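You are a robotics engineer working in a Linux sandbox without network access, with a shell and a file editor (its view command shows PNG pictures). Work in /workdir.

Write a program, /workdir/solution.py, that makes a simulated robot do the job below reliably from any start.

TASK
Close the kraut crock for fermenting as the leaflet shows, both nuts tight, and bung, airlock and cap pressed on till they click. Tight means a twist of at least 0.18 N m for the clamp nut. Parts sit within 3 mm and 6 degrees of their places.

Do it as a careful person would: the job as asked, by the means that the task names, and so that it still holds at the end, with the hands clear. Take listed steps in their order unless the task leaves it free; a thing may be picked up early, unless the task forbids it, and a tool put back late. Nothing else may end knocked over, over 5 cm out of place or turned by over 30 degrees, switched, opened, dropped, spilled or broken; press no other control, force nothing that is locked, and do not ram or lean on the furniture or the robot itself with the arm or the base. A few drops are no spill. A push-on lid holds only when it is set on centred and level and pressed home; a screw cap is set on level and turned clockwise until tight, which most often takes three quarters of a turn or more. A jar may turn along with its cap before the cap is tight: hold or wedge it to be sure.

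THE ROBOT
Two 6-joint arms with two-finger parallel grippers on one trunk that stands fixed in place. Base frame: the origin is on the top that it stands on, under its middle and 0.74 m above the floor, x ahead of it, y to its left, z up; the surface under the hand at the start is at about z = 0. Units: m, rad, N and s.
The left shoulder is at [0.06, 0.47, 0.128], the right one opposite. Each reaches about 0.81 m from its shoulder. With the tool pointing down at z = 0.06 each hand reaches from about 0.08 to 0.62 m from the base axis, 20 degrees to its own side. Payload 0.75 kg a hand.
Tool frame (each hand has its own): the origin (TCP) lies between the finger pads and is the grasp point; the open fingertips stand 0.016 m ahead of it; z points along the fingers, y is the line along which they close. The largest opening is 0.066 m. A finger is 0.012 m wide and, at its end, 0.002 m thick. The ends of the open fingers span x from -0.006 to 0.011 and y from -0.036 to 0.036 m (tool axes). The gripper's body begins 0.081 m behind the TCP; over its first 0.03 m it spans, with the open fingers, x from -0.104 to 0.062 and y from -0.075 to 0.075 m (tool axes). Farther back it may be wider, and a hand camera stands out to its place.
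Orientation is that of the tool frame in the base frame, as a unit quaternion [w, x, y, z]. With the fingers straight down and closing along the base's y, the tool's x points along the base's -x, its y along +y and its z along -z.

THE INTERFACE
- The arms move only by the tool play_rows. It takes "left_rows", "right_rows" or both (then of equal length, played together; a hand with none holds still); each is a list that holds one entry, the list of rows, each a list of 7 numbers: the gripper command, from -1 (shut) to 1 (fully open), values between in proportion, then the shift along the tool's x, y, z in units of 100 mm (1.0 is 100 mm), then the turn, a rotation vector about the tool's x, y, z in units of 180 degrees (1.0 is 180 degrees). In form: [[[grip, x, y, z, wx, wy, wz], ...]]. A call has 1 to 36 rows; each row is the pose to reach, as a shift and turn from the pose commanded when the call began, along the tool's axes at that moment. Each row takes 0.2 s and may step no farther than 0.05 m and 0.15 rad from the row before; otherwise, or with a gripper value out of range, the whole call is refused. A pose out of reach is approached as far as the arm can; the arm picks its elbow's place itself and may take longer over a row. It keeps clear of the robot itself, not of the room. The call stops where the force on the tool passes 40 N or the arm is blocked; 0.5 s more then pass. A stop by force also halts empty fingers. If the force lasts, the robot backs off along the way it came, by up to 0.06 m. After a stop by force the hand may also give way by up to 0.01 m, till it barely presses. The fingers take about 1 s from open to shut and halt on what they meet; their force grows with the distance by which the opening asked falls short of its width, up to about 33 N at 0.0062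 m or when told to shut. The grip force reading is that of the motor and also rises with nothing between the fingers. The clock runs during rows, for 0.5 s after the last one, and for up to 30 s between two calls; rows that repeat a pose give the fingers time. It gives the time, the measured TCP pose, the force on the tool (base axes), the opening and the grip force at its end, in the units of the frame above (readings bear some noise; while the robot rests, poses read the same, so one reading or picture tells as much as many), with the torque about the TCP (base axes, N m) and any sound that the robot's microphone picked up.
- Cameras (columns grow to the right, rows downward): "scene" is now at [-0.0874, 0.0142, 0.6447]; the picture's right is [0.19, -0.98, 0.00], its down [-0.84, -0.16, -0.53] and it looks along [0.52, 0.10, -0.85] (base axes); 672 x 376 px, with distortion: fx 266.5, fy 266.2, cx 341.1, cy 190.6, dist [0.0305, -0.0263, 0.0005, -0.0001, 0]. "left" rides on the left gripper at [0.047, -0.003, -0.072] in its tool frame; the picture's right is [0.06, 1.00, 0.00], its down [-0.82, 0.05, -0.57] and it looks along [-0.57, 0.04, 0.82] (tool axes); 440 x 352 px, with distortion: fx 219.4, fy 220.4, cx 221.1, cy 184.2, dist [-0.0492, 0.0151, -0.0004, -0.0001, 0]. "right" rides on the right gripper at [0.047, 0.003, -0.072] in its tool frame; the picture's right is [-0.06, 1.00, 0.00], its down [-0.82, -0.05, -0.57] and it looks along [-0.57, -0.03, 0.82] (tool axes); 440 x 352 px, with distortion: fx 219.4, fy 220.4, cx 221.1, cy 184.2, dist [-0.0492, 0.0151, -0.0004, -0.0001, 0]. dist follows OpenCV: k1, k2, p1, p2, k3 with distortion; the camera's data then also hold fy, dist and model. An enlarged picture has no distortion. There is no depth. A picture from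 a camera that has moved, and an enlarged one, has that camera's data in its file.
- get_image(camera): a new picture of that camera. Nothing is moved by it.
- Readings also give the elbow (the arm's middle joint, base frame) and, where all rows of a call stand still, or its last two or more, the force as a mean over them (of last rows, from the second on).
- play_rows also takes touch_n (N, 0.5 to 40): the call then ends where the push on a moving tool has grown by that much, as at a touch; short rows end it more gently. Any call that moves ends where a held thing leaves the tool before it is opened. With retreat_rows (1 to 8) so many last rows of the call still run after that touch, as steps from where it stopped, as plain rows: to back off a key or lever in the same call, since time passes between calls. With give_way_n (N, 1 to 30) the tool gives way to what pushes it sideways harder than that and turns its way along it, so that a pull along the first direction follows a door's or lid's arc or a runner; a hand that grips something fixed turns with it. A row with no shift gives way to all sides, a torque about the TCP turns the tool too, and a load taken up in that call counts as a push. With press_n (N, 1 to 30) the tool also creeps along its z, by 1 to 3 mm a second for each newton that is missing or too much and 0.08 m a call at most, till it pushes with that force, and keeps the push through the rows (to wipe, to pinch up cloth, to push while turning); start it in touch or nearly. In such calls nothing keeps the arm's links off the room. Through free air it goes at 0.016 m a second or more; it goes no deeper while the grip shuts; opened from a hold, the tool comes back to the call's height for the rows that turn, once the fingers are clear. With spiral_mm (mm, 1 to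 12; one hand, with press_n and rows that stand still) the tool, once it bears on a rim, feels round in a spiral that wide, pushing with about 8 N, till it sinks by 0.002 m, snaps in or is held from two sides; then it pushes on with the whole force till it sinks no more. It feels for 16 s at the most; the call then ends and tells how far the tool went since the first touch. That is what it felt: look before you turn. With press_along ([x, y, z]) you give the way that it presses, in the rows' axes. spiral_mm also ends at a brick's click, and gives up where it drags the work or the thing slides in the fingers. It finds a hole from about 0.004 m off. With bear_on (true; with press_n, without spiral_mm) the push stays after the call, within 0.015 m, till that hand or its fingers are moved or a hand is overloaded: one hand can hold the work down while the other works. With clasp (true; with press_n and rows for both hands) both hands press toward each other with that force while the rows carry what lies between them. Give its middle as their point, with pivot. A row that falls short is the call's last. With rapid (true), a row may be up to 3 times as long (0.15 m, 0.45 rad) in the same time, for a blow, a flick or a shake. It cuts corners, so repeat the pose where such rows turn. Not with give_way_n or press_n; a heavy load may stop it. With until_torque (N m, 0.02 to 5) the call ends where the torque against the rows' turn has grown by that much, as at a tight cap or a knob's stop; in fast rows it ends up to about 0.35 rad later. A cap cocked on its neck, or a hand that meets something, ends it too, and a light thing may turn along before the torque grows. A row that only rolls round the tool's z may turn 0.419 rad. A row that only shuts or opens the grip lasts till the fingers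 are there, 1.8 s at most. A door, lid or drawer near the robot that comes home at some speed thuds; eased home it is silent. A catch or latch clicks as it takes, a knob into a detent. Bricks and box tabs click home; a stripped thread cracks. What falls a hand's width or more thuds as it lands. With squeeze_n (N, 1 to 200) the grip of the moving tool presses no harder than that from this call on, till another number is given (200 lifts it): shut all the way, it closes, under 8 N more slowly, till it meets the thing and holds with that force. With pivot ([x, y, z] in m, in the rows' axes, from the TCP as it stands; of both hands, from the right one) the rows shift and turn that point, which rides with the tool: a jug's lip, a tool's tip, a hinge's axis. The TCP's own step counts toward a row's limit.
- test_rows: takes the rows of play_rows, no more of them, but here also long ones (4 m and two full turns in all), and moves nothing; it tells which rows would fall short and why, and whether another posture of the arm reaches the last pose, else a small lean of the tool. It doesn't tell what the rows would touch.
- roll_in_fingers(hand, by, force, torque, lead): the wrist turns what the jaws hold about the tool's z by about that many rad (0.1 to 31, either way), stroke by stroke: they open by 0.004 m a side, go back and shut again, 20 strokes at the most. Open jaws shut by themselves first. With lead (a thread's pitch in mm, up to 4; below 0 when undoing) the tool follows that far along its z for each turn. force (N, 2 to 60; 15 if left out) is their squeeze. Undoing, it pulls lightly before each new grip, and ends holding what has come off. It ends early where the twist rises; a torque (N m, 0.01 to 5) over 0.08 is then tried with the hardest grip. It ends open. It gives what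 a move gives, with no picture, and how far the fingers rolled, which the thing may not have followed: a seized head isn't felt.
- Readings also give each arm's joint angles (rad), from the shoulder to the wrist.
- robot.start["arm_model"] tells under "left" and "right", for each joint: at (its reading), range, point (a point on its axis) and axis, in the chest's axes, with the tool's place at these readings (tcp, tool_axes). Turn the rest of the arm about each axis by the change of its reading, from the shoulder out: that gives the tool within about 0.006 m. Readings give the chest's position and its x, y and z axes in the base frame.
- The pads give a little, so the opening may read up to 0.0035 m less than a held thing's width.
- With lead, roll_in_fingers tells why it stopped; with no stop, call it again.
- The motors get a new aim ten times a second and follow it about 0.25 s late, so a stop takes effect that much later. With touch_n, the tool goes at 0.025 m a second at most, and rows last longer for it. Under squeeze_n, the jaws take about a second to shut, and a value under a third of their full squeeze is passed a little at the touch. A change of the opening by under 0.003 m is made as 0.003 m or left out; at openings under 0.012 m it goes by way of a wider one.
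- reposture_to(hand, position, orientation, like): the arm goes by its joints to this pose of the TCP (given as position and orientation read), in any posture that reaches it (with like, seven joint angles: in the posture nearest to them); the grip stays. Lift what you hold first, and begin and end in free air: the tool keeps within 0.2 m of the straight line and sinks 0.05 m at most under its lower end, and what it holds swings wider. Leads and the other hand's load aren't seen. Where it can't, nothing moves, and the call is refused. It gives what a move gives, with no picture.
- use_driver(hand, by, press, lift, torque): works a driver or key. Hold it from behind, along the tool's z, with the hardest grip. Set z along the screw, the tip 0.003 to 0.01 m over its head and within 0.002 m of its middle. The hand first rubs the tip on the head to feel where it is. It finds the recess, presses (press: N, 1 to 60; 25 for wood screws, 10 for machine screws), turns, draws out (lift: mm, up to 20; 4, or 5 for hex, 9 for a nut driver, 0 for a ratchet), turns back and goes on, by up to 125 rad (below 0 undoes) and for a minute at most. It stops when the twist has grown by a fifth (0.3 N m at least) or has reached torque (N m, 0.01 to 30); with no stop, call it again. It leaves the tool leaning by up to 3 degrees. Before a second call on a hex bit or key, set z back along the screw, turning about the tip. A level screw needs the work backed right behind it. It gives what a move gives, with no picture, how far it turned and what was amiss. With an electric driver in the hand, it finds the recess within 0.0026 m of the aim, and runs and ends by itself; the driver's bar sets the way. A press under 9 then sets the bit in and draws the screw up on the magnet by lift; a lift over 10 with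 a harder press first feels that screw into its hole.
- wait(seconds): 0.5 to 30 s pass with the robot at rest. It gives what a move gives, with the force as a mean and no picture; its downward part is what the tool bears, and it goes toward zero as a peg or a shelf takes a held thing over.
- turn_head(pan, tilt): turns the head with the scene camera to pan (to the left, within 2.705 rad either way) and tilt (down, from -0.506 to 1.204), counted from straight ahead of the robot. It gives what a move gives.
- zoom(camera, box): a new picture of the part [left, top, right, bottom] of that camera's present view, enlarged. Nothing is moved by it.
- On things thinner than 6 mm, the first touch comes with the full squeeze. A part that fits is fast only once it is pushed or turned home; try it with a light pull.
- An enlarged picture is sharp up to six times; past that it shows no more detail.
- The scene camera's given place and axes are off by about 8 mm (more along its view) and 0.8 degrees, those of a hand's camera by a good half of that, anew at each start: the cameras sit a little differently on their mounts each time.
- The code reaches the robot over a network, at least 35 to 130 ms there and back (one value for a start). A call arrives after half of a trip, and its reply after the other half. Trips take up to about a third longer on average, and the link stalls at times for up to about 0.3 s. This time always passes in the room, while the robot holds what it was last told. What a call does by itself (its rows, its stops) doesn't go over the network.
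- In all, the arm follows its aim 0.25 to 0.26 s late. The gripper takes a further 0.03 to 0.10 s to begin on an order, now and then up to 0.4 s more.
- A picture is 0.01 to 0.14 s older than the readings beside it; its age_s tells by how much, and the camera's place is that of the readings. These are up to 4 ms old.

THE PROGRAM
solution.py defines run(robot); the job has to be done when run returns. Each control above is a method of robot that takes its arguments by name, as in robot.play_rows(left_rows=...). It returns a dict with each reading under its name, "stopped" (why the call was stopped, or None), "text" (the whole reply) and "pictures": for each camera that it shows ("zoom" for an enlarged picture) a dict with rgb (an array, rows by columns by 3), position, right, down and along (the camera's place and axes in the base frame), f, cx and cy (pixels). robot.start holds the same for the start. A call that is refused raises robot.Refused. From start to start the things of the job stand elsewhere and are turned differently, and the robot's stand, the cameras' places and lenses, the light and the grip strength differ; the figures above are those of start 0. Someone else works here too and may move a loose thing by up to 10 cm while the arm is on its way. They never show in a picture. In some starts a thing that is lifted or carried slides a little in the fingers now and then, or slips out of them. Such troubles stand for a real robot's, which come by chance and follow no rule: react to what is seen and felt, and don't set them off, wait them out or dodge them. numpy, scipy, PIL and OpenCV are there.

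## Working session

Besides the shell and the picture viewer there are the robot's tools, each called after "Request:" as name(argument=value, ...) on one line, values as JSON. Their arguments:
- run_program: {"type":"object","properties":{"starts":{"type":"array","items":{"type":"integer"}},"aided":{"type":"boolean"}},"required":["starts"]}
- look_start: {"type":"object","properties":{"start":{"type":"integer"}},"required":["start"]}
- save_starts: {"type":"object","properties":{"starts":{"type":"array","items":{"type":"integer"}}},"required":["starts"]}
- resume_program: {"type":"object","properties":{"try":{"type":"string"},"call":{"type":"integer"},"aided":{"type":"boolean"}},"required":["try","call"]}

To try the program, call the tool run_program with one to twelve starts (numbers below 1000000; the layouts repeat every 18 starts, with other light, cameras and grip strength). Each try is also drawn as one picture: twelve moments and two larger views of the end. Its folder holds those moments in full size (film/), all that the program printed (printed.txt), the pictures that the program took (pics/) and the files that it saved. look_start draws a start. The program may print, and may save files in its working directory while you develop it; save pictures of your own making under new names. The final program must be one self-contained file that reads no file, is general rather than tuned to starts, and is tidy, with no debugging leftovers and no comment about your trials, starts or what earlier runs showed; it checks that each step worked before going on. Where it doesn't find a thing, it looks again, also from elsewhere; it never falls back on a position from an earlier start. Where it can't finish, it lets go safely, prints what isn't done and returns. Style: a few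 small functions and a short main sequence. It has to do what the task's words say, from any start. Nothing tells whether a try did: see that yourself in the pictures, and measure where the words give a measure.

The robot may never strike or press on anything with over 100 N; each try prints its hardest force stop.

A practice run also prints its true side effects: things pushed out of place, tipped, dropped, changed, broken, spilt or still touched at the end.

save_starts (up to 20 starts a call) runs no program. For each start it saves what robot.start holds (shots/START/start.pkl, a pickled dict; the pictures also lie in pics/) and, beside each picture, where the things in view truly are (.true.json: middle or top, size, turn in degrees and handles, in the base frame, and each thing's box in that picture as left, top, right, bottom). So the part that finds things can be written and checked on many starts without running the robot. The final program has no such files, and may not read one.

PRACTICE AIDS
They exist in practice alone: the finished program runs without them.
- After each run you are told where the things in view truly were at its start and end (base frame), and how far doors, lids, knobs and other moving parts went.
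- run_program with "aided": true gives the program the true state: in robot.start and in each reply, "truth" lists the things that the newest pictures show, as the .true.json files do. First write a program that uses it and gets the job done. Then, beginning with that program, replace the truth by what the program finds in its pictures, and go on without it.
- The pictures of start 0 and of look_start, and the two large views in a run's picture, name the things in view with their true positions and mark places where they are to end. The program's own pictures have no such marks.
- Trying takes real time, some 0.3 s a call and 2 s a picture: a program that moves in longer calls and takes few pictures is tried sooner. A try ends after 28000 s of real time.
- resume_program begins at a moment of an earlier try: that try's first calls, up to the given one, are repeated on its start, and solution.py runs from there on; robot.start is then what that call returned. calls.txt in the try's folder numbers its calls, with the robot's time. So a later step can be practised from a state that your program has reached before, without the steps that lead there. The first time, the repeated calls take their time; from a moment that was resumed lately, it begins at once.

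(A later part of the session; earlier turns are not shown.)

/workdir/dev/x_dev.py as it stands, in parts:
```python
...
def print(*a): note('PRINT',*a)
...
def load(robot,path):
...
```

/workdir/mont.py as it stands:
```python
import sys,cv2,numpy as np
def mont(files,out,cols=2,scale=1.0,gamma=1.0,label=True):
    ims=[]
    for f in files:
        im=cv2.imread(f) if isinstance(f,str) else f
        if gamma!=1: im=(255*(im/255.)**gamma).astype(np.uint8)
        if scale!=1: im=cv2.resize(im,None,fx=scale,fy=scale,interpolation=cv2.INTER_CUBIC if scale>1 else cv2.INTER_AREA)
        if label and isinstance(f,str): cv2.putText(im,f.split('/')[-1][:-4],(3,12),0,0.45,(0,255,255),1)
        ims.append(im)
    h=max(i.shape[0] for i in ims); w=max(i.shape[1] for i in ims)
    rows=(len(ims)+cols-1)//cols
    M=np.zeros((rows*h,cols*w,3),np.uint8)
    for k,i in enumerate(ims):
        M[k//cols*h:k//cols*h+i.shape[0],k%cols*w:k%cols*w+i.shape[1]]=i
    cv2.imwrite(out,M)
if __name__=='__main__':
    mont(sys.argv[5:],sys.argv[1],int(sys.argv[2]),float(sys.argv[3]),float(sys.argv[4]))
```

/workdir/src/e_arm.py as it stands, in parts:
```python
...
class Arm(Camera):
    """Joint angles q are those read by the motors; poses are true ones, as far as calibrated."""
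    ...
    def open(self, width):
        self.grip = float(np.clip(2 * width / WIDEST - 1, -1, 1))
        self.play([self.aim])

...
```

```bash
cd /workdir && cat src/h_fitting.py src/i_nuts.py src/z_main.py
```

```text
# ---------------------------------------------------------------- fitting parts

@dataclass
class Seat:
    """A place on another part. What goes there may touch from entry mm above it, and is let go drop mm above it.

    It sits right if its misfit is within the limits.
    """
    on: Part
    offset: np.ndarray
    entry: float
    drop: float = -1.5
    limits: tuple = (2.6, 2.5, 4.5)

    @property
    def pose(self):
        return self.on.pose @ self.offset


def drooping(picture, shape, pose, pads):
    """The pose, of those turned a little about the finger pads, that fits a picture best."""
    poses = [pads @ frame(turn=(x * DEG, y * DEG, 0)) @ inv(pads) @ pose
             for x in np.arange(-12, 13, 1.5) for y in (0, -3, 3, -6, 6)]
    return poses[search(picture, [[(shape, pose)] for pose in poses], 4)[0]]


def sight(bench, arm, part, seat):
    """Fits a part and the crock to close-ups from the hand and the head at once, and trims the arm to agree.

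    Gives the poses of the part and of its seat.
    """
    held, parts = part is arm.load, bench.assembly(but=part)
    middle = apply(arm.tool @ part.in_hand if held else part.pose, part.shape.middle)
    top = apply(bench.crock.pose, np.array([0, 0, 0.13]))
    near = arm.masked(arm.close_up(middle, max(part.shape.radius, 0.06)))
    far = bench.head.close_up((middle + top) / 2, 0.09)
    far.hide_behind(fingers(FINGERS, arm.tool, arm.opening) + [(HAND, arm.tool)], 8)

    def shift(picture, bodies):
        return measure(picture, [bodies], frame(top), 0.008, spread([8, 8, 0.1], [0.01, 0.01, 2]))[0][0] @ inv(bodies[0][1])

    if held:
        measure_load(arm, near.with_hidden([p.body for p in parts]))
    pose = arm.tool @ part.in_hand if held else part.pose
    bench.move_crock(bench.crock_motion(far.with_hidden([(part.shape, pose)]), parts, 0.008, 15)[0])
    pose = pose if held else part.pose
    if part.kind == 'lid':
        view = shift(near, [(part.shape, pose)]) @ inv(shift(far, [(part.shape, pose)]))
    else:
        view = shift(near.with_hidden([(part.shape, pose)]), [p.body for p in parts])
    if not held:
        pose = measure_one(near, part.shape, [view @ pose], 0.005, spread([3, 3, 1], 2))[0]
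    basis = arm.tool @ frame(PAD) if held else frame(middle)
    if held and part.kind == 'seal':
        pose = view @ drooping(far.with_hidden([p.body for p in parts]), part.shape, inv(view) @ pose, inv(view) @ basis)

    def poses(x):
        """The view from the hand, the part in that view, and the poses of the crock's parts."""
        return [nudge_about(top, x[0]) @ view, basis @ nudge(x[1]) @ inv(basis) @ pose,
                *[nudge_about(top, x[2]) @ nudge_about(p.middle, y) @ p.pose for p, y in zip(parts, x[3:])]]

    def scene(x):
        view, pose, *others = poses(x.reshape(-1, 6))
        bodies = [(p.shape, pose) for p, pose in zip([part] + parts, [inv(view) @ pose] + others)]
        return [[(shape, view @ pose) for shape, pose in bodies], bodies]

    play = {'crock': spread(0.005, 0.004), 'grid': spread([1, 1, 0.5], 0.4), 'stone': spread([1, 1, 0.5], [0.4, 0.4, 1])}
    sigma = [spread([2, 2, 0.7], [0.4, 0.4, 1]), spread([2, 0.5, 1], [2, 3, 3]) if held else spread(3, 3),
             spread([2, 2, 0.01], [0.01, 0.01, 1]), *[play.get(p.kind, spread(0.5, 0.4)) for p in parts]]
    result = fit([near, far], scene, np.ravel(sigma), (5, 3, 2, 2))
    own = np.arange(len(result.matched)) % (len(parts) + 1) == 0
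    if result.quality(~own) < 0.4:
        raise Trouble('the crock is not where it was')
    if result.quality(own) < (0.1 if held else 0.25):
        raise Trouble(f'the {part.kind} is not seen at the crock')
    view, pose, *others = poses(result.x.reshape(-1, 6))
    if held:
        part.in_hand = inv(arm.tool) @ pose
    arm.trim = inv(view) @ arm.trim
    bench.move_crock(others[0] @ inv(bench.crock.pose))
    return inv(view) @ pose, others[parts.index(seat.on)] @ seat.offset


def misfit(part, pose, seated):
    """How far a pose lies aside from and above the seated one (mm), and how far it is turned (degrees)."""
    middle = frame(part.shape.middle)
    errors = twist(inv(twins(part.kind, seated) @ middle) @ pose @ middle) / spread(1, 1)
    error = errors[norm(errors[:, 3:]).argmin()]
    return norm(error[:2]), error[2], norm(error[3:] if part.kind in ('stone', 'lid') else error[3:5])


def sits(bench, arm, part, seat, limits):
    """Looks at a part that has been let go, and tells whether its misfit is within limits."""
    part.pose, part.fitted = seat.pose, False
    try:
        part.pose, seated = sight(bench, arm, part, seat)
    except Trouble:
        part.pose = None
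        raise
    part.fitted = all(np.less(misfit(part, part.pose, seated), limits))
    if part.fitted:
        part.stand_at(np.r_[part.middle[:2], apply(seated, part.shape.middle)[2]])
    return part.fitted


def sits_already(bench, part, seat):
    """If the part lies about its seat, looks at it from above."""
    if misfit(part, part.pose, seat.pose)[0] > 6:
        return False
    move = Planner(bench, part).first_move(Target(twins(part.kind, seat.pose)))
    approach(bench, move.arm, up(HOVER) @ part.pose @ move.grasp, HANDLES[part.kind].opening)
    return sits(bench, move.arm, part, seat, seat.limits)


def hover(bench, arm, seat, twin, height, within, clearance=3):
    """Brings the held part by sight to a clearance from which lowering centres it at a height (mm) over its seat."""
    part = arm.load
    for _ in range(3):
        pose, seated = sight(bench, arm, part, seat)
        goal = arm.swung(up(height * MM) @ seated @ twin @ inv(part.in_hand), clearance * MM)
        aside = norm((goal @ part.in_hand - pose)[:2, 3])
        arm.settle(goal, within, part.in_hand[:3, 3])
        if aside < 4 * within * MM:
            break
    return seated @ twin


def height_over(arm, seated):
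    return (inv(seated) @ arm.tool @ arm.load.in_hand)[2, 3]


def enter(bench, part, seat):
    """Takes a part a little way into its seat. Gives the arm, the part's turn on the seat and its seated pose."""
    drop = max(seat.drop, 0)
    target = Target(twins(part.kind, seat.pose @ up(drop * MM)), (seat.entry - drop + 14) * MM, bench.head.viewpoint[:3, 3])
    arm = fetch(bench, part, target)
    twin = twins(part.kind, np.eye(4))[carry(bench, arm, target)]
    depth = max(drop, seat.entry - 6)
    for _ in range(4):
        hover(bench, arm, seat, twin, seat.entry + 5, 2.5)
        seated = hover(bench, arm, seat, twin, seat.entry, 0.4)
        arm.lower(height_over(arm, seated) - depth * MM)
        pose, seated = sight(bench, arm, part, seat)
        aside, above, turned = misfit(part, pose, seated)
        if above < max((depth + seat.entry) / 2, depth + 1.5) and aside < 2.5 and turned < 5:
            return arm, twin, seated @ twin
        arm.line(up(0.012) @ arm.tool)
    raise Trouble(f'the {part.kind} does not go in')


def set_in(bench, part, seat):
    """Sets a part on its seat, unless it sits there. The cup, which would topple, is pushed home before it is let go."""
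    if sits_already(bench, part, seat):
        return
    arm, twin, seated = enter(bench, part, seat)
    if part.kind == 'cup':
        press_home(bench, arm, seated @ inv(part.in_hand), part.in_hand[:3, 3])
    else:
        let_down(bench, arm, seat, twin, seated)
    let_go(arm)
    if not sits(bench, arm, part, seat, seat.limits):
        raise Trouble(f'the {part.kind} does not sit right')


def let_down(bench, arm, seat, twin, seated):
    """Lowers the held part the rest of the way. The lid's holes run on the studs; other parts are lined up anew."""
    part, drop = arm.load, max(seat.drop, 0)
    if height_over(arm, seated) > (drop + 8) * MM:
        loose = part.kind != 'lid'
        arm.line(up((drop + 11 * loose) * MM) @ seated @ inv(part.in_hand), step=0.004, free=loose)
        if loose:
            seated = hover(bench, arm, seat, twin, drop + 1, 0.5, 8)
    arm.lower(height_over(arm, seated) - seat.drop * MM)


def press_home(bench, arm, goal, point):
    """Presses ever harder until there is a click."""
    with contextlib.suppress(Trouble):
        for force in (0, 6, 10, 14, 18, 22, 25):
            arm.press(goal, force, point)
            if force >= 14 and bench.clicks() > 0:
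                break
    arm.relax()


def press_top(bench, part, seat, opening):
    """Presses on a part's top with the fingertips, opened by some mm."""
    leans = np.arange(-40, 41, 5) * DEG
    tips = np.c_[3.2 - 5 * np.tanh(np.sin(leans) / 0.05), leans * 0, leans * 0 + 16] * MM
    tools = up(2 * part.shape.middle[2]) @ ROUND[:, None] @ spin('y', np.pi - leans) @ frame(-tips)
    target, terrain = Target(seat.pose[None], 0.02, bench.head.viewpoint[:3, 3]), Terrain(bench.bodies([part]))
    costs = np.array([target.costs(arm, seat.pose @ tools, terrain, Handle((), opening, opening)) for arm in bench.arms])
    if not np.isfinite(costs).any():
        raise Trouble(f'no room to press on the {part.kind}')
    side, turn, lean = np.unravel_index(costs.argmin(), costs.shape)
    arm, tool, tip = bench.arms[side], tools[turn, lean], tips[lean]
    approach(bench, arm, up(0.03) @ seat.pose @ tool, HANDLES[part.kind].opening)
    if sits(bench, arm, part, seat, seat.limits):
        arm.open(opening * MM)
        arm.line(up(0.016) @ seat.pose @ tool)
        arm.settle(up(0.012) @ seat.pose @ tool, 0.8, tip)
        press_home(bench, arm, seat.pose @ tool, tip)
        arm.line(up(0.035) @ seat.pose @ tool)
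        arm.open(HANDLES[part.kind].opening * MM)
    if not sits(bench, arm, part, seat, HOME if bench.clicks() > 0 else seat.limits):
        raise Trouble(f'the {part.kind} does not sit right')


HOME = (2.6, 2.5, 5)


def press_on(bench, part, seat, opening):
    """Sets a part on its seat and presses it on till it clicks."""
    set_in(bench, part, seat)
    for _ in range(3):
        if bench.clicks() < 1:
            press_top(bench, part, seat, opening)
    part.fitted = bench.clicks() > 0
    if not part.fitted:
        raise Trouble(f'the {part.kind} did not click')
    for arm in bench.arms:
        arm.clicks = 0


# ---------------------------------------------------------------- the nuts

TURN = 2 * np.pi
FREE_TURNS, ALL_TURNS, NUT_SEATED = 5.9, 6.35, 134.7
TIGHT, WRIST_DRAG = 0.18, 0.05
NUT_GRIP = up(0.0105)


def reach_nut(bench, nut, seat, wanted):
    """Takes a hand over the nut. Gives it and the tool poses (nut's frame) of its best clockwise stroke, up to a length."""
    nut.pose = seat.pose @ up(nut.pose[2, 3] - seat.pose[2, 3])
    terrain, leans = Terrain(bench.bodies([nut])), np.arange(-45, 46, 5) * DEG
    pads = PAD * np.where(leans[:, None] == 0, (0, 1, 1), 1)
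    tools = ROUND[::-1, None] @ NUT_GRIP @ spin('y', np.pi - leans) @ frame(-pads)
    costs = np.array([reach_costs(arm, nut.pose @ tools, terrain, HANDLES['nut'], 0.02) for arm in bench.arms])
    windows = (np.arange(36)[:, None] + np.arange(wanted // 10 + 1)) % 36
    extra = np.minimum(costs - 3 * leans ** 2, 9)[:, windows]
    lengths = (extra < max(1.2, extra[:, :, :4].max(2).min() + 0.3)).cumprod(2).sum(2)
    if extra[:, :, :4].max(2).min() > 8:
        raise Trouble('no room to turn the nut')
    merits = (lengths - 1) * np.exp(-abs(leans) / 0.35 - 0.3 * extra[:, :, :4].mean(2))
    side, first, lean = np.unravel_index(merits.argmax(), merits.shape)
    arm, stroke = bench.arms[side], tools[windows[first, :lengths[side, first, lean]], lean]
    note('stroke', arm.side, len(stroke), 180 - tilt(stroke[0]) / DEG)
    approach(bench, arm, up(0.02) @ nut.pose @ stroke[0], HANDLES['nut'].opening)
    return arm, stroke


def upright(tool):
    return tilt(tool) > np.pi - 0.06


def sweep(arm, axis, angle, rise=0.0, **options):
    """Turns the hand about an upright axis; an upright hand only rolls. Gives the torque that the wrist then feels."""
    shares = np.linspace(0, 1, int(abs(angle) / 0.17) + 2)
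    path = arm.joints_for(axis @ up(shares * rise) @ spin('z', shares * angle) @ inv(axis) @ arm.tool)
    if upright(arm.tool):
        path = arm.q + np.outer(shares, -angle * np.eye(6)[5])
    done = arm.follow(arm.between([*path, path[-1], path[-1]], 1.1), free=False, **options)
    return -arm.forward(arm.q)[:3, 2] @ arm.reply[arm.side + '_moment'] if done else np.inf


def find_nut(bench, arm, nut, seat):
    """Measures how high the nut stands over its seat at the foot of the stud (mm)."""
    pose, seated = sight(bench, arm, nut, seat)
    aside, above, turned = misfit(nut, pose, seated)
    if aside > 2.5 or turned > 10:
        if above > -1.5 and nut.pose[2, 3] > seated[2, 3] - 1.5 * MM:
            nut.pose, nut.fitted, nut.turns = pose, False, 0
            raise Trouble('the nut is not on its stud')
        above = (nut.pose[2, 3] - seated[2, 3]) / MM
    nut.pose = seated @ up(above * MM)
    return nut.pose[2, 3] / MM - NUT_SEATED


def turn_nut(arm, nut, stroke, angles, **options):
    """Grips the nut, turns it clockwise by one angle after another, and lets go. Gives the torques felt."""
    start = nut.pose @ stroke[0]
    arm.settle(start, 0.6, (inv(stroke[0]) @ NUT_GRIP)[:3, 3])
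    arm.close(200)
    if not holds(arm, nut):
        raise Trouble('missed the nut')
    torques = [sweep(arm, nut.pose, -angle, -angle / TURN * MM, **options) for angle in angles]
    turn = inv(nut.pose) @ arm.tool @ inv(start) @ nut.pose
    angle = (0.3 - np.arctan2(turn[1, 0], turn[0, 0])) % TURN - 0.3
    probe(arm, nut, torques, angle, start)
    nut.turns += max(angle, 0.1) / TURN
    arm.relax()
    arm.open(HANDLES['nut'].opening * MM)
    arm.line(up(0.004 if upright(start) else 0.01) @ arm.tool)
    if np.isinf(torques).any():
        arm.anchor(arm.aim)
    sweep(arm, nut.pose, angle)
    return torques


def run_down(bench, nut, seat):
    """Sets a nut on its stud and turns it down until it is just clear of the lid, which so stays level."""
    if not nut.fitted:
        set_in(bench, nut, seat)
    arm, stroke = reach_nut(bench, nut, seat, 310)
    for _ in range(90):
        left = max(FREE_TURNS - nut.turns, find_nut(bench, arm, nut, seat) - 1.8)
        if left < 0.03 or nut.turns > 10:
            break
        turn_nut(arm, nut, stroke, [min(left * TURN, (len(stroke) - 1) * 10 * DEG)], until_torque=0.3)
    arm.line(up(0.02) @ arm.tool)
    if left > 0.5:
        nut.turns = 3
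        raise Trouble('the nut does not go down')


def tighten(bench, nut, seat):
    """Gives a nut short twists, more than its thread can take, until it has held out against three of them."""
    arm, stroke = reach_nut(bench, nut, seat, 30)
    held_out = 0
    for _ in range(30):
        find_nut(bench, arm, nut, seat)
        held_out += np.mean(turn_nut(arm, nut, stroke, [8 * DEG] * 2)) > WRIST_DRAG - TIGHT * stroke[0, 2, 2]
        if held_out >= 3 and nut.turns > ALL_TURNS:
            break
    arm.line(up(0.02) @ arm.tool)
    if held_out < 3:
        raise Trouble('the nut does not get tight')


# ---------------------------------------------------------------- the job

# Tool positions (y toward the arm's side) with yaw, lean and the lean's azimuth, from the arm's own azimuth.
LOOKOUTS = [((0.28, 0.28, 0.25), 0.0, 0.1, 0.0), ((0.22, 0.12, 0.25), -1.0, 0.15, -0.8),
            ((0.38, 0.12, 0.25), 1.1, 0.3, 0.3), ((0.47, 0.03, 0.27), 0.0, 0.65, 0.0),
            ((0.30, 0.10, 0.24), 2.4, 0.45, 1.2), ((0.36, 0.16, 0.22), -2.3, 0.45, -1.3)]
FAR_LOOKOUTS = [((0.48, 0.30, 0.22), 1.2, 0.1, 0.0), ((0.45, 0.16, 0.25), 0.0, 0.3, 0.0)]
TRIES = 8


def lookouts(arm, places=LOOKOUTS):
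    for position, yaw, lean, toward in places:
        position = np.multiply(position, (1, arm.sign, 1))
        azimuth = np.arctan2(*(position - arm.shoulder)[1::-1])
        yield arm.joints_for(pointing(position, azimuth - arm.sign * yaw, lean, azimuth - arm.sign * toward))


def parking(arm):
    return arm.inverse(pointing(arm.shoulder + (0.24, 0, 0.12)))


def get_ready(robot):
    """Finds the things from the head, and calibrates both arms against them."""
    arms = [Arm(robot, side) for side in ('left', 'right')]
    for arm in arms:
        arm.play([parking(arm)])
        arm.anchor(arm.aim)
        arm.calibrate_mount()
    bench = Bench(Head(robot), arms)
    bench.take_stock()
    for arm in arms:
        for q in lookouts(arm):
            arm.play([q, q])
            arm.calibrate_joints(arm.overview()[0], [part.body for part in bench.known(bench.named('leaflet'))])
            if len(arm.sightings) > 2:
                bench.spot(arm, bench.parts)
        arm.play([parking(arm)])
    return bench


def look_about(bench, part):
    """Searches the table for a part with the hands' cameras."""
    for arm in bench.arms:
        for q in lookouts(arm, LOOKOUTS + FAR_LOOKOUTS):
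            if part.pose is None:
                with contextlib.suppress(Trouble):
                    travel(bench, arm, q)
                bench.spot(arm, [part])
        park(bench, [arm])
    if part.pose is None:
        part.not_at = None
        raise Trouble(f'the {part.kind} is not to be found')


def survey(bench, part, seat):
    """With the hands empty and out of the way, looks the table over, and searches for the part if need be."""
    clear_hands(bench)
    bench.follow_crock()
    bench.refresh()
    if part.pose is None:
        bench.find_on_crock(part, seat.pose)
    if part.pose is None:
        look_about(bench, part)


def attempt(bench, step, *details):
    """Carries a step out, starting afresh after trouble."""
    for _ in range(TRIES):
        try:
            return step(bench, *details)
        except (Trouble, bench.head.robot.Refused) as trouble:
            print(f'trying again: {trouble}')
            for arm in bench.arms:
                arm.troubled = abs(arm.q - parking(arm)).max() > 0.1
    raise Trouble('too many tries')


def fit_part(bench, how, part, seat, *details):
    survey(bench, part, seat)
    how(bench, part, seat, *details)


def leaflet_steps(bench):
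    """The steps in the leaflet's order: name, how it is done, part, seat and further details."""
    crock, grid, stone, other_stone, seal, lid, nut, other_nut, bung, cup, bell, cap = bench.named(
        'crock', 'grid', 'stone', 'seal', 'lid', 'nut', 'bung', 'cup', 'bell', 'cap')
    half, other_half = (Seat(crock, up(0.0784) @ spin('z', turn), 42, limits=(2.7, 2.5, 5)) for turn in (0, np.pi))
    stud, other_stud = (Seat(crock, frame((x * MM, 0, 0.1405)), 8.2, 0, (2, 2, 8)) for x in (STUD, -STUD))
    proud = (2.6, 7, 8)
    return [('set the grid in', set_in, grid, Seat(crock, up(0.0746), 45.5)),
            ('set the first stone in', set_in, stone, half),
            ('set the second stone in', set_in, other_stone, other_half),
            ('check the first stone', set_in, stone, half),
            ('check the second stone', set_in, other_stone, other_half),
            ('lay the seal on', set_in, seal, Seat(crock, up(0.115), 5, 2.8, (2.2, 1.6, 1.6))),
            ('set the lid on', set_in, lid, Seat(crock, up(0.1233), 25.4, -0.5, (2.4, 1.5, 2))),
            ('run the first nut down', run_down, nut, stud),
            ('run the second nut down', run_down, other_nut, other_stud),
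            ('tighten the second nut', tighten, other_nut, other_stud),
            ('tighten the first nut', tighten, nut, stud),
            ('check the second nut', tighten, other_nut, other_stud),
            ('press the bung in', press_on, bung, Seat(lid, up(0.0145), 11, 4, proud), 16),
            ('press the airlock in', press_on, cup, Seat(bung, up(0.006), 17, 0, proud), 28.5),
            ('set the bell in', set_in, bell, Seat(cup, up(0.025), 34, 18, (2.8, 2.5, 6))),
            ('press the cap on', press_on, cap, Seat(cup, up(0.052), 7, 4, proud), 0)]


def run(robot):
    try:
        bench = get_ready(robot)
    except (Trouble, robot.Refused) as trouble:
        print(f'nothing is done: {trouble}')
        return
    steps = leaflet_steps(bench)
    with contextlib.suppress(Trouble):
        while steps:
            attempt(bench, fit_part, *steps[0][1:])
            steps.pop(0)
    with contextlib.suppress(Trouble):
        attempt(bench, clear_hands)
    print('not done: ' + ', '.join(step[0] for step in steps) if steps else 'the crock is closed')
```

```bash
cd /workdir && cat dev/x_dev.py dev/x_t.py build.py; cat dev/sum.sh dev/n.sh dev/res.sh; cat tmp/p1.py; ls runs | tail -30; ls start0/pics; ls *.png tmp/*leaf* 2>/dev/null
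```

```text
import pickle,time,os,traceback,builtins
LOG=[]; CALLS=[0]; MOVES=[]; OUT=open('notes.txt','w')
np.set_printoptions(suppress=True,precision=1,linewidth=200)
T0=time.time()
def note(*a): builtins.print(f'[{CALLS[0]}]',*[round(x,2) if isinstance(x,float) else x for x in a],flush=True,file=OUT)
def print(*a): note('PRINT',*a)
TRUTH=[None]
class Counted:
    def __init__(s,r): s.r=r; s.start=r.start; s.Refused=r.Refused
    def __getattr__(s,n):
        f=getattr(s.r,n)
        def g(**k):
            CALLS[0]+=1; r=f(**k)
            if 'truth' in r: TRUTH[0]=r['truth']
            if n=='test_rows' and 'every row is in' not in r['text']: note('TEST',r['text'][:200])
            if n not in('zoom','test_rows','get_image'):
                MOVES.append(dict(call=CALLS[0],name=n,opt={a:b for a,b in k.items() if 'rows' not in a},reply={a:b for a,b in r.items() if a!='pictures'}))
                for l in r['text'].split('\n'):
                    if any(w in l.lower() for w in('sound','click','thud','crack','heard')): note('SOUND',l[:150])
                if r.get('stopped'): note('STOP',r['stopped'][:110].replace('; the commanded pose is now the measured one',''))
            return r
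        return g
def wrap(cls,name,after):
    f=getattr(cls,name)
    def g(*a,**k):
        r=f(*a,**k); after(r,*a,**k); return r
    setattr(cls,name,g)
def hook(name,after):
    f=globals()[name]
    def g(*a,**k):
        r=f(*a,**k); after(r,*a,**k); return r
    globals()[name]=g
def _played(r,a,path,**k): MOVES[-1].update(side=a.side,aim=path[-1].copy(),q=a.q.copy(),tool=a.tool,sag=a.sag.copy(),rows=len(path),ok=r)
wrap(Arm,'play',_played)
_fit=fit; LAST=[None]; KEEP=[False]
def kind_of(shape): return ([k for k,v in SHAPES.items() if v is shape]+['bung'])[0]
def fit(pictures,scene,*a,**k):
    r=_fit(pictures,scene,*a,**k); LAST[0]=(pictures,scene,r); return r
def pack(p): return dict(jpg=cv2.imencode('.jpg',p.rgb,[cv2.IMWRITE_JPEG_QUALITY,97,cv2.IMWRITE_JPEG_SAMPLING_FACTOR,cv2.IMWRITE_JPEG_SAMPLING_FACTOR_444])[1],f=p.f,centre=p.centre,pose=p.pose,png=cv2.imencode('.png',(p.screen*2000).astype(np.uint16))[1])
def keep(tag):
    pictures,scene,r=LAST[0]; n=0
    for p,b in zip(pictures,scene(r.x)):
        LOG.append(dict(call=CALLS[0],tag=tag,kinds=[kind_of(s) for s,_ in b],poses=[T for _,T in b],q=r.quality(slice(n,n+len(b))),pic=pack(p),truth=TRUTH[0])); n+=len(b)
def _measured(r,picture,scenes,basis,reach,sigma):
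    import inspect
    if 'sight' not in [f.function for f in inspect.stack(0)[1:5]]:
        LOG.append(dict(call=CALLS[0],tag='m',kinds=[kind_of(s) for s,_ in scenes[0]],poses=r[0],q=r[1],pic=pack(picture),truth=TRUTH[0]))
hook('measure',_measured)
def true_rel(bench,part,pose):
    if not TRUTH[0]: return ''
    c=[t for t in TRUTH[0] if t['name']=='kraut crock']; m=apply(pose,part.shape.middle)
    p=sorted([t for t in TRUTH[0] if t['name'].endswith(part.kind)],key=lambda t:norm(t['centre']-m))
    if not c or not p: return ''
    C=frame((*c[0]['centre'][:2],0),(0,0,c[0]['yaw']*DEG))
    if C[:2,0]@bench.crock.pose[:2,0]<0: C=C@spin('z',np.pi)
    return 'true',apply(inv(C),np.array(p[0]['centre']))*1e3,p[0]['tilt']
_sight=sight
def sight(bench,arm,part,seat):
    try: pose,seated=_sight(bench,arm,part,seat)
    except Trouble: r=LAST[0][2]; note(' sight failed',part.kind,(r.matched).round(),(r.expected).round()); raise
    finally: keep('sight'); qs=[round(float(l['q']),2) for l in LOG[-2:]]; r=LAST[0][2]; n=len(r.matched)//2; qs+=['own %.2f/%.2f'%(r.quality([0]),r.quality([n]))]
    rel=inv(bench.crock.pose)@pose
    note(' sight',part.kind,arm.side[0],*qs,apply(rel,part.shape.middle)*1e3,*true_rel(bench,part,pose),'mis',np.array(misfit(part,pose,seated)),'trim',(apply(arm.trim,pose[:3,3])-pose[:3,3])*1e3)
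    return pose,seated
def probe(arm,nut,torque,angle,start):
    r=arm.reply; s=arm.side; g=apply(inv(start),apply(nut.pose,NUT_GRIP[:3,3]))
    note('h %.1f turn %.0f T %s'%(nut.pose[2,3]*1e3,angle/DEG,','.join('%.2f'%t for t in torque)),'dev',(apply(arm.tool,g)-apply(start,g))*1e3,'M',r[s+'_moment'],'w',r[s+'_grip_width'],'lag6 %.0f'%((arm.aim-arm.q)[5]*1e3),truth(arm,'nut',nut.middle) if AIDED[0] else '')
def _pressed(r,a,goal,force,point): note('  press',force,(apply(a.tool,point)-apply(goal,point))*1e3,'Fz',a.reply[a.side+'_force'][2])
wrap(Arm,'press',_pressed)
hook('pick',lambda r,bench,part,move:note('picked',part.kind,move.arm.side,'cost %.1f lean %.0f'%(move.cost,180-tilt(move.arm.tool)/DEG),'w %.1f'%(move.arm.opening*1e3),twist(move.grasp@part.in_hand)/spread(1,1)))
def save(bench,start,tag):
    st=dict(start={k:v for k,v in start.items()},calls=CALLS[0],parts=[p.__dict__ for p in bench.parts],head=(bench.head.correction,bench.head.lens.pose,bench.head.lens.f,bench.head.lens.centre,bench.head.lens.size),
        arms=[{k:(bench.parts.index(v) if k=='load' and v else v) for k,v in a.__dict__.items() if k not in('robot','lens','reply')} for a in bench.arms])
    pickle.dump(st,open(f'state_{tag}.pkl','wb')); note('== saved',tag,'%.0f s'%(time.time()-T0),'cpu %.0f'%time.process_time())
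    pickle.dump(dict(log=LOG,moves=MOVES),open('log.pkl','wb'))
def load(robot,path):
    st=pickle.load(open(path,'rb')); robot.start=st['start']; CALLS[0]=st['calls']
    arms=[Arm(robot,s) for s in('left','right')]; head=Head.__new__(Head); head.robot=robot; head.lens=Picture.__new__(Picture)
    head.correction,head.lens.pose,head.lens.f,head.lens.centre,head.lens.size=st['head']
    b=Bench(head,arms)
    for p,d in zip(b.parts,st['parts']): p.__dict__.update(d)
    for a,d in zip(arms,st['arms']):
        a.__dict__.update({k:v for k,v in d.items() if k not in('low','high')})
        if a.load is not None: a.load=b.parts[a.load]
    return b
def dev_run(robot,job,state=None):
    robot=Counted(robot); AIDED[0]='truth' in robot.start; bench=None
    try:
        if state: bench=load(robot,state)
        else: bench=get_ready(robot); save(bench,robot.start,'ready')
        KEEP[0]=True
        job(bench,lambda tag:save(bench,robot.start,tag))
    except Exception as e:
        note('EXC',traceback.format_exc()[-900:] if not isinstance(e,Trouble) else (e,[f.name for f in traceback.extract_tb(e.__traceback__)][2:]))
        builtins.print('EXC',repr(e)[:100])
        if bench: save(bench,robot.start,'exc')
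    pickle.dump(dict(log=LOG,moves=MOVES),open('log.pkl','wb'))
def truth(arm,name,near):
    t=arm.robot.zoom(camera=arm.side,box=[0,0,440,352]).get('truth',[])
    return [([round(c*1e3) for c in x['centre']],round(x['yaw']),x['tilt']) for x in t if name in x['name'] and norm(np.array(x['centre'][:2])-near[:2])<.04]
AIDED=[False]
TAGS='grid stone1 stone2 chk1 chk2 seal lid run1 run2 tight2 tight1 again2 bung cup bell cap'.split()
def job(bench,save):
    for tag,step in list(zip(TAGS,leaflet_steps(bench)))[TAGS.index(FROM):TAGS.index(TO)+1]:
        attempt(bench,fit_part,*step[1:]); save(tag)
    attempt(bench,clear_hands)
FROM,TO='grid','cap'
def run(robot): dev_run(robot,job)
import sys,glob
src=''.join(open(f).read() for f in sorted(glob.glob('/workdir/src/[a-z]_*.py')))
open('/workdir/dev/lib.py','w').write(src)
open('/workdir/solution.py','w').write(src+''.join('\n\n'+open(f).read() for f in sys.argv[1:]))
#!/bin/bash
# sum.sh run starts... : troubles only
r=$1; shift
for s in "$@"; do echo "=== $s"; grep -E 'PRINT|STOP|EXC|SOUND|saved|TEST' runs/${r}_start$s/notes.txt | grep -v 'torque grew' | sed -E 's/ [0-9]+ s cpu [0-9]+//; s/== saved /+/; s/stopped in row [0-9]+ //; s/\(the readings.*//; s/PRINT //; s/SOUND heard: //' | cut -c1-95 | tr '\n' ' '; echo; done
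#!/bin/bash
awk -F'[][]' -v a=$2 -v b=$3 '$2>=a && $2<=b' runs/$1/notes.txt | sed -E 's/ +/ /g; s/\[ /[/g; s/ \]/]/g; s/w 0.03 //; s/ trim.*//; s/ sight//; s/stopped in row [0-9]+ //' | cut -c1-${4:-135}
#!/bin/bash
# res.sh 034_start1 statetag FROM TO : build for resuming; prints the call number
cd /workdir; echo "FROM,TO='$3','$4'
def run(robot): dev_run(robot,job,'/workdir/runs/$1/state_$2.pkl')" > tmp/x_r.py
python3 build.py dev/x_dev.py dev/x_t.py tmp/x_r.py $5; grep "saved $2 " runs/$1/notes.txt
import sys; sys.path.insert(0,'dev')
from util import *
import lib
def mkbench(k,seed=0):
    arms=[Arm(Fake,s) for s in('left','right')]
    b=Bench(None,arms); rng=np.random.default_rng(seed)
    for a in arms: a.errors[:6]=rng.normal(size=6)*1.5*DEG*(seed>0)
    for t in LAY[k]:
        n,T=true_pose(t)
        p=[p for p in b.named(n) if p.pose is None][0]; p.pose=T
    return b
def seats(b): return [(s[2],s[3]) for s in leaflet_steps(b) if not s[0].startswith(('check','tighten the first'))]
if __name__=='__main__':
  for k in map(int,sys.argv[2:]):
    b=mkbench(k,int(sys.argv[1])*(k+1)); out=[]; t0=time.time()
    for part,seat in seats(b):
        if part.pose is None: part.pose=seat.pose; out.append(part.kind+' hidden'); continue
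        s=part.kind[:3]+':'
        dr=max(seat.drop,0); tg=Target(twins(part.kind,seat.pose@up(dr*MM)),(seat.entry-dr+14)*MM,np.array([-.087,.014,.645]))
        for i in range(4):
            try: pl=Planner(b,part); m=pl.first_move(tg)
            except Trouble as e: s+=' FAIL '+str(e); break
            tool=part.pose@m.grasp
            c=m.target.costs(m.arm,m.target.poses@m.grasp,pl.terrain,pl.handle)
            P=m.target.poses[c.argmin()]
            s+=' %s%d>%d(%.1f)'%(m.arm.side[0],180-tilt(tool)/DEG+.5,180-tilt(P@m.grasp)/DEG+.5,m.cost)
            part.pose=P
            if m.target is tg: break
        part.pose=seat.pose
        if part.kind=='nut':
            try: a,st=plan_stroke(b,part); s+=' [%s %d/%d]'%(a.side[0],len(st)*10-10,180.5-tilt(st[0])/DEG)
            except Trouble: s+=' NOSTROKE'
        out.append(s)
    print(k,'%.0fs'%(time.time()-t0),'|'.join(out),flush=True)
030_start4
030_start5
030_start6
030_start8
030_start9
031_start2
032_start2
033_start2
034_start1
034_start13
034_start14
034_start16
034_start17
034_start3
034_start4
034_start5
034_start6
034_start7
034_start8
034_start9
035_start7
036_start1
037_start0
037_start10
037_start11
037_start12
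037_start14
037_start15
037_start16
037_start2
000_left.json
000_left.png
000_right.json
000_right.png
000_scene.json
000_scene.png
tmp/leaf.pkl
```

```bash
cd /workdir && cat dev/util.py dev/v.py dev/mv.py; cat tmp/w1.py; nproc; free -g
```

```text
import sys,glob,pickle,time; sys.path[:0]=['/workdir','/workdir/dev']
from lib import *
from mont import mont
np.set_printoptions(suppress=True,linewidth=200)
def true_pose(t):
    n=t['name'].split()[-1]; c=t['centre']; T=frame([c[0],c[1],0],[0,0,np.radians(t['yaw'])])
    if n=='stone': T=T@frame([0,-.0295,0])
    if n=='cup': T=T@frame([0,0,.0163],[0,np.pi/2,0])@frame([0,0,-.0295])
    return n,T
def overlay(pic,bodies,scale=1,gamma=.7):
    im=cv2.resize((255*(pic.rgb[...,::-1]/255.)**gamma).astype(np.uint8),None,fx=scale,fy=scale,interpolation=cv2.INTER_CUBIC)
    D=pic.depths(bodies)
    for sh,T in bodies:
        for u,v in (pic.pixels(T,sh.points[pic.visible(sh,T,D)])[0]+.5)*scale-.5: cv2.circle(im,(int(round(u*8)),int(round(v*8))),5,(0,255,0),-1,cv2.LINE_AA,3)
    return im
def data(): return {int(f.split('start')[1].split('/')[0]):pickle.load(open(f,'rb')) for f in sorted(glob.glob('/workdir/runs/012_*/data.pkl'))}
def repic(d):
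    if 'jpg' in d: d=dict(d,rgb=cv2.imdecode(d['jpg'],1),screen=cv2.imdecode(d['png'],-1)/2000)
    p=Picture(dict(rgb=d['rgb'],f=d['f'],cx=d['centre'][0],cy=d['centre'][1]),d['pose']); p.screen=d['screen'].astype(np.float32); return p
LAY=pickle.load(open('/workdir/tmp/layouts.pkl','rb'))
class Fake: start=pickle.load(open('/workdir/shots/0/start.pkl','rb'))
def load_state(path):
    st=pickle.load(open(path,'rb')) if 0 else __import__('util')._unpickle(path)
    class R: start=st['start']
    arms=[Arm(R,s) for s in('left','right')]; b=Bench(None,arms)
    for p,d in zip(b.parts,st['parts']): p.__dict__.update(d)
    for a,d in zip(arms,st['arms']):
        a.__dict__.update({k:v for k,v in d.items() if k not in('low','high')})
        if a.load is not None: a.load=b.parts[a.load]
    return b
def _unpickle(path):
    import lib
    class U(pickle.Unpickler):
        def find_class(s,m,n): return getattr(lib,n) if hasattr(lib,n) and 'numpy' not in m else super().find_class(m,n)
    return U(open(path,'rb')).load()
"""v.py cols scale run_start:call[r][:n] ..."""
import sys; sys.path.insert(0,'/workdir/dev')
from view import *
import functools
@functools.lru_cache(3)
def ent(r): return pickle.load(open(f'/workdir/runs/{r}/log.pkl','rb'))['log']
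if __name__=='__main__':
  run=sys.argv[1]; cols,H=int(sys.argv[2]),float(sys.argv[3]); ims=[]
  for spec in sys.argv[4:]:
    s,c,raw,n=re.match(r'(\d+):(\d+)(r?):?(-?\d*)',spec).groups(); es=[e for e in ent(f'{run}_start{s}') if e['call']==int(c)]
    for e in ([es[int(n)]] if n else es):
        p=repic(e['pic']); im=draw(e,H/p.size[1],bool(raw),''); w=int(H*1.25)
        if im.shape[1]>w:
            u=int(p.pixels(e['poses'][0],SHAPES[e['kinds'][0]].middle)[0][0]*H/p.size[1]); x=int(np.clip(u-w//2,0,im.shape[1]-w)); im=im[:,x:x+w].copy()
        cv2.rectangle(im,(0,0),(200,18),(0,0,0),-1); cv2.putText(im,spec+' %s %.2f'%(e['kinds'][0],e['q']),(3,14),0,.45,(0,255,255),1,cv2.LINE_AA); ims.append(im)
  sheet(ims,cols)
import sys; sys.path.insert(0,'/workdir/dev')
from util import *
run,a,b=sys.argv[1],int(sys.argv[2]),int(sys.argv[3])
for m in pickle.load(open(f'/workdir/runs/{run}/log.pkl','rb'))['moves']:
    if a<=m['call']<=b:
        if 'side' not in m: print(m['call'],m['name']); continue
        s=m['side']; r=m['reply']; I=lambda v,k=1e3:' '.join('%d'%round(x*k) for x in v)
        print(m['call'],s[0],m['rows'],'p',I(m['tool'][:3,3]),'| q',I(m['q'],100),'| aim-q',I(m['aim']-m['q']),'| sag',I(m['sag']),'| F',I(r[s+'_force'],1),'w',I([r[s+'_grip_width']]),(r.get('stopped') or '')[-60:])
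import sys; sys.path.insert(0,'/workdir/dev')
from util import *
import lib
np.set_printoptions(precision=3)
def show(run,kind,idx=0,state='exc'):
    b=load_state(f'/workdir/runs/{run}/state_{state}.pkl'); part=b.named(kind)[idx]
    print(run,kind,part.pose is not None and (part.middle,tilt(part.pose)/DEG,np.arctan2(part.pose[1,0],part.pose[0,0])/DEG),'crock',b.crock.middle,'leaf',b.named('leaflet')[0].pose is not None and twist(b.named('leaflet')[0].pose))
    pl=Planner(b,part); tools=twins(kind,part.pose)[:,None]@pl.grasps
    for arm in b.arms:
        t=tools.reshape(-1,4,4); lean=np.pi-tilt(t); t=t[(lean<STEEPEST)&(abs(t[:,2,1])<.36)]
        q=arm.joints_for(up(.002)@t); qa=arm.joints_for(up(HOVER)@t); sl=np.minimum(arm.slack(q),arm.slack(qa)); ok=sl>0
        print(' ',arm.side,'err',arm.errors[:6]/DEG,'n',len(t),'reach',ok.sum())
        if ok.any():
            tt=arm.tool_at(q[ok]); h=pl.handle
            tips, kn = (np.vstack([(points + (0, o / 2, 0)) * (1, side, 1) for side in (1, -1) for o in (h.width*MM,h.opening*MM)]) for points in (TIP_CLOUD, KNUCKLE_CLOUD))
            T=pl.terrain; a=T.crowding(tt,tips,(4,3,2,1)); k=T.crowding(tt,kn,(4,3,2,1),.008); bo=T.crowding(tt,BODY_CLOUD,(4,3,2,1),.008); f=T.crowding(arm.forearm(q[ok]), cloud(block(-30, 30, 30, 60, 300, 30)), (4,3,2,1), 0.01)
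            from collections import Counter
            print('   tips,knuckle,body,forearm',Counter(zip(*[x.astype(int).tolist() for x in (a,k,bo,f)])).most_common(12))
    return b
if __name__=='__main__':
  show('034_start3','stone',1); show('034_start13','nut',1); show('034_start9','bung'); show('034_start5','seal')
  print([ (t['name'],t['centre'],t['yaw']) for k in (3,13) for t in LAY[k] if t['name'].split()[-1] in('stone','nut','crock')])
2
               total        used        free      shared  buff/cache   available
Mem:               3           0           2           0           0           3
Swap:              0           0           0
```

```bash
cd /workdir && ls runs/00[0-3]*/pics | head -30; ls tmp/*.png | head -30; python3 -c "
import pickle; d=pickle.load(open('tmp/leaf.pkl','rb')); print(type(d), len(d))"
```

```text
tmp/a.png
tmp/b.png
<class 'dict'> 12ls: cannot access 'runs/00[0-3]*/pics': No such file or directory
```

```bash
cd /workdir && ls runs/037_start0 runs/037_start0/pics | head -30; df -h /workdir | tail -1; du -sh runs; python3 -c "
import pickle; d=pickle.load(open('tmp/leaf.pkl','rb')); k=list(d)[0]; print(k, type(d[k]), d[k].keys() if isinstance(d[k],dict) else [type(x) for x in d[k]])"
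```

```text
runs/037_start0:
calls.txt
film
film.png
log.pkl
notes.txt
pics
printed.txt
solution.py
state_grid.pkl
state_ready.pkl
state_stone1.pkl
state_stone2.pkl

runs/037_start0/pics:
000_left.json
000_left.png
000_right.json
000_right.png
000_scene.json
000_scene.png
004_zoom.json
004_zoom.png
007_zoom.json
007_zoom.png
012_zoom.json
012_zoom.png
014_zoom.json
014_zoom.png
016_scene.json
/dev/vda        252G  7.8G   74G  10% /
5.6G	runs
1 <class 'dict'> dict_keys(['call', 'tag', 'kinds', 'poses', 'q', 'pic', 'truth'])
```

```bash
cd /workdir && grep -h SOUND runs/03[04]_*/notes.txt | sed -E 's/^\[[0-9]+\] //' | sort | uniq -c; python3 - <<'E'
import sys; sys.path.insert(0,'dev')
from util import *
a=Arm(Fake,'left'); print(a.crook,a.upper,a.fore,a.hand)
import collections
H=collections.Counter()
for f in glob.glob('runs/034_*/log.pkl'):
    for m in pickle.load(open(f,'rb'))['moves']:
        if m['reply'].get('heard'): H[repr(m['reply']['heard'])]+=1
print(H)
E
cat tmp/w7.py | head -30
```

```text
      5 SOUND heard: pop
     27 SOUND heard: snap
      1 SOUND heard: snap, pop
0.19607768202735343 0.30594564876788166 0.2999259075171733 0.19971544757479326
Counter({"'snap'": 24, "'pop'": 5})
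import re,glob,numpy as np,pickle
from collections import defaultdict
D=defaultdict(list)
for f in sorted(glob.glob('/workdir/runs/034_start*/notes.txt')):
    s=f.split('start')[1].split('/')[0]; mv=pickle.load(open(f.replace('notes.txt','log.pkl'),'rb'))['moves']
    calls=np.array([m['call'] for m in mv])
    for l in open(f):
        m=re.match(r'\[(\d+)\] +sight (\w+) (\w) \S+ \S+ own ([\d.]+)/([\d.]+)',l)
        if m:
            c,k,side,a,b=m.groups(); r=mv[np.searchsorted(calls,int(c))-1]['reply']; side={'l':'left','r':'right'}[side]
            w=r[side+'_grip_width']*1e3; op=dict(grid=28,stone=23,seal=20,lid=60,nut=42,bung=44,cup=48,bell=34,cap=54)[k]
            D[k,w<op-3].append((float(a),float(b),f'{s}:{c}'))
for k in sorted(D):
    v=D[k]; f=lambda x:'%s(%.2f/%.2f)'%(x[2],x[0],x[1])
    print(k,len(v),'med %.2f/%.2f'%tuple(np.median([x[:2] for x in v],0)),'near',*map(f,sorted(v)[:3]),'far',*map(f,sorted(v,key=lambda x:x[1])[:5]))
```

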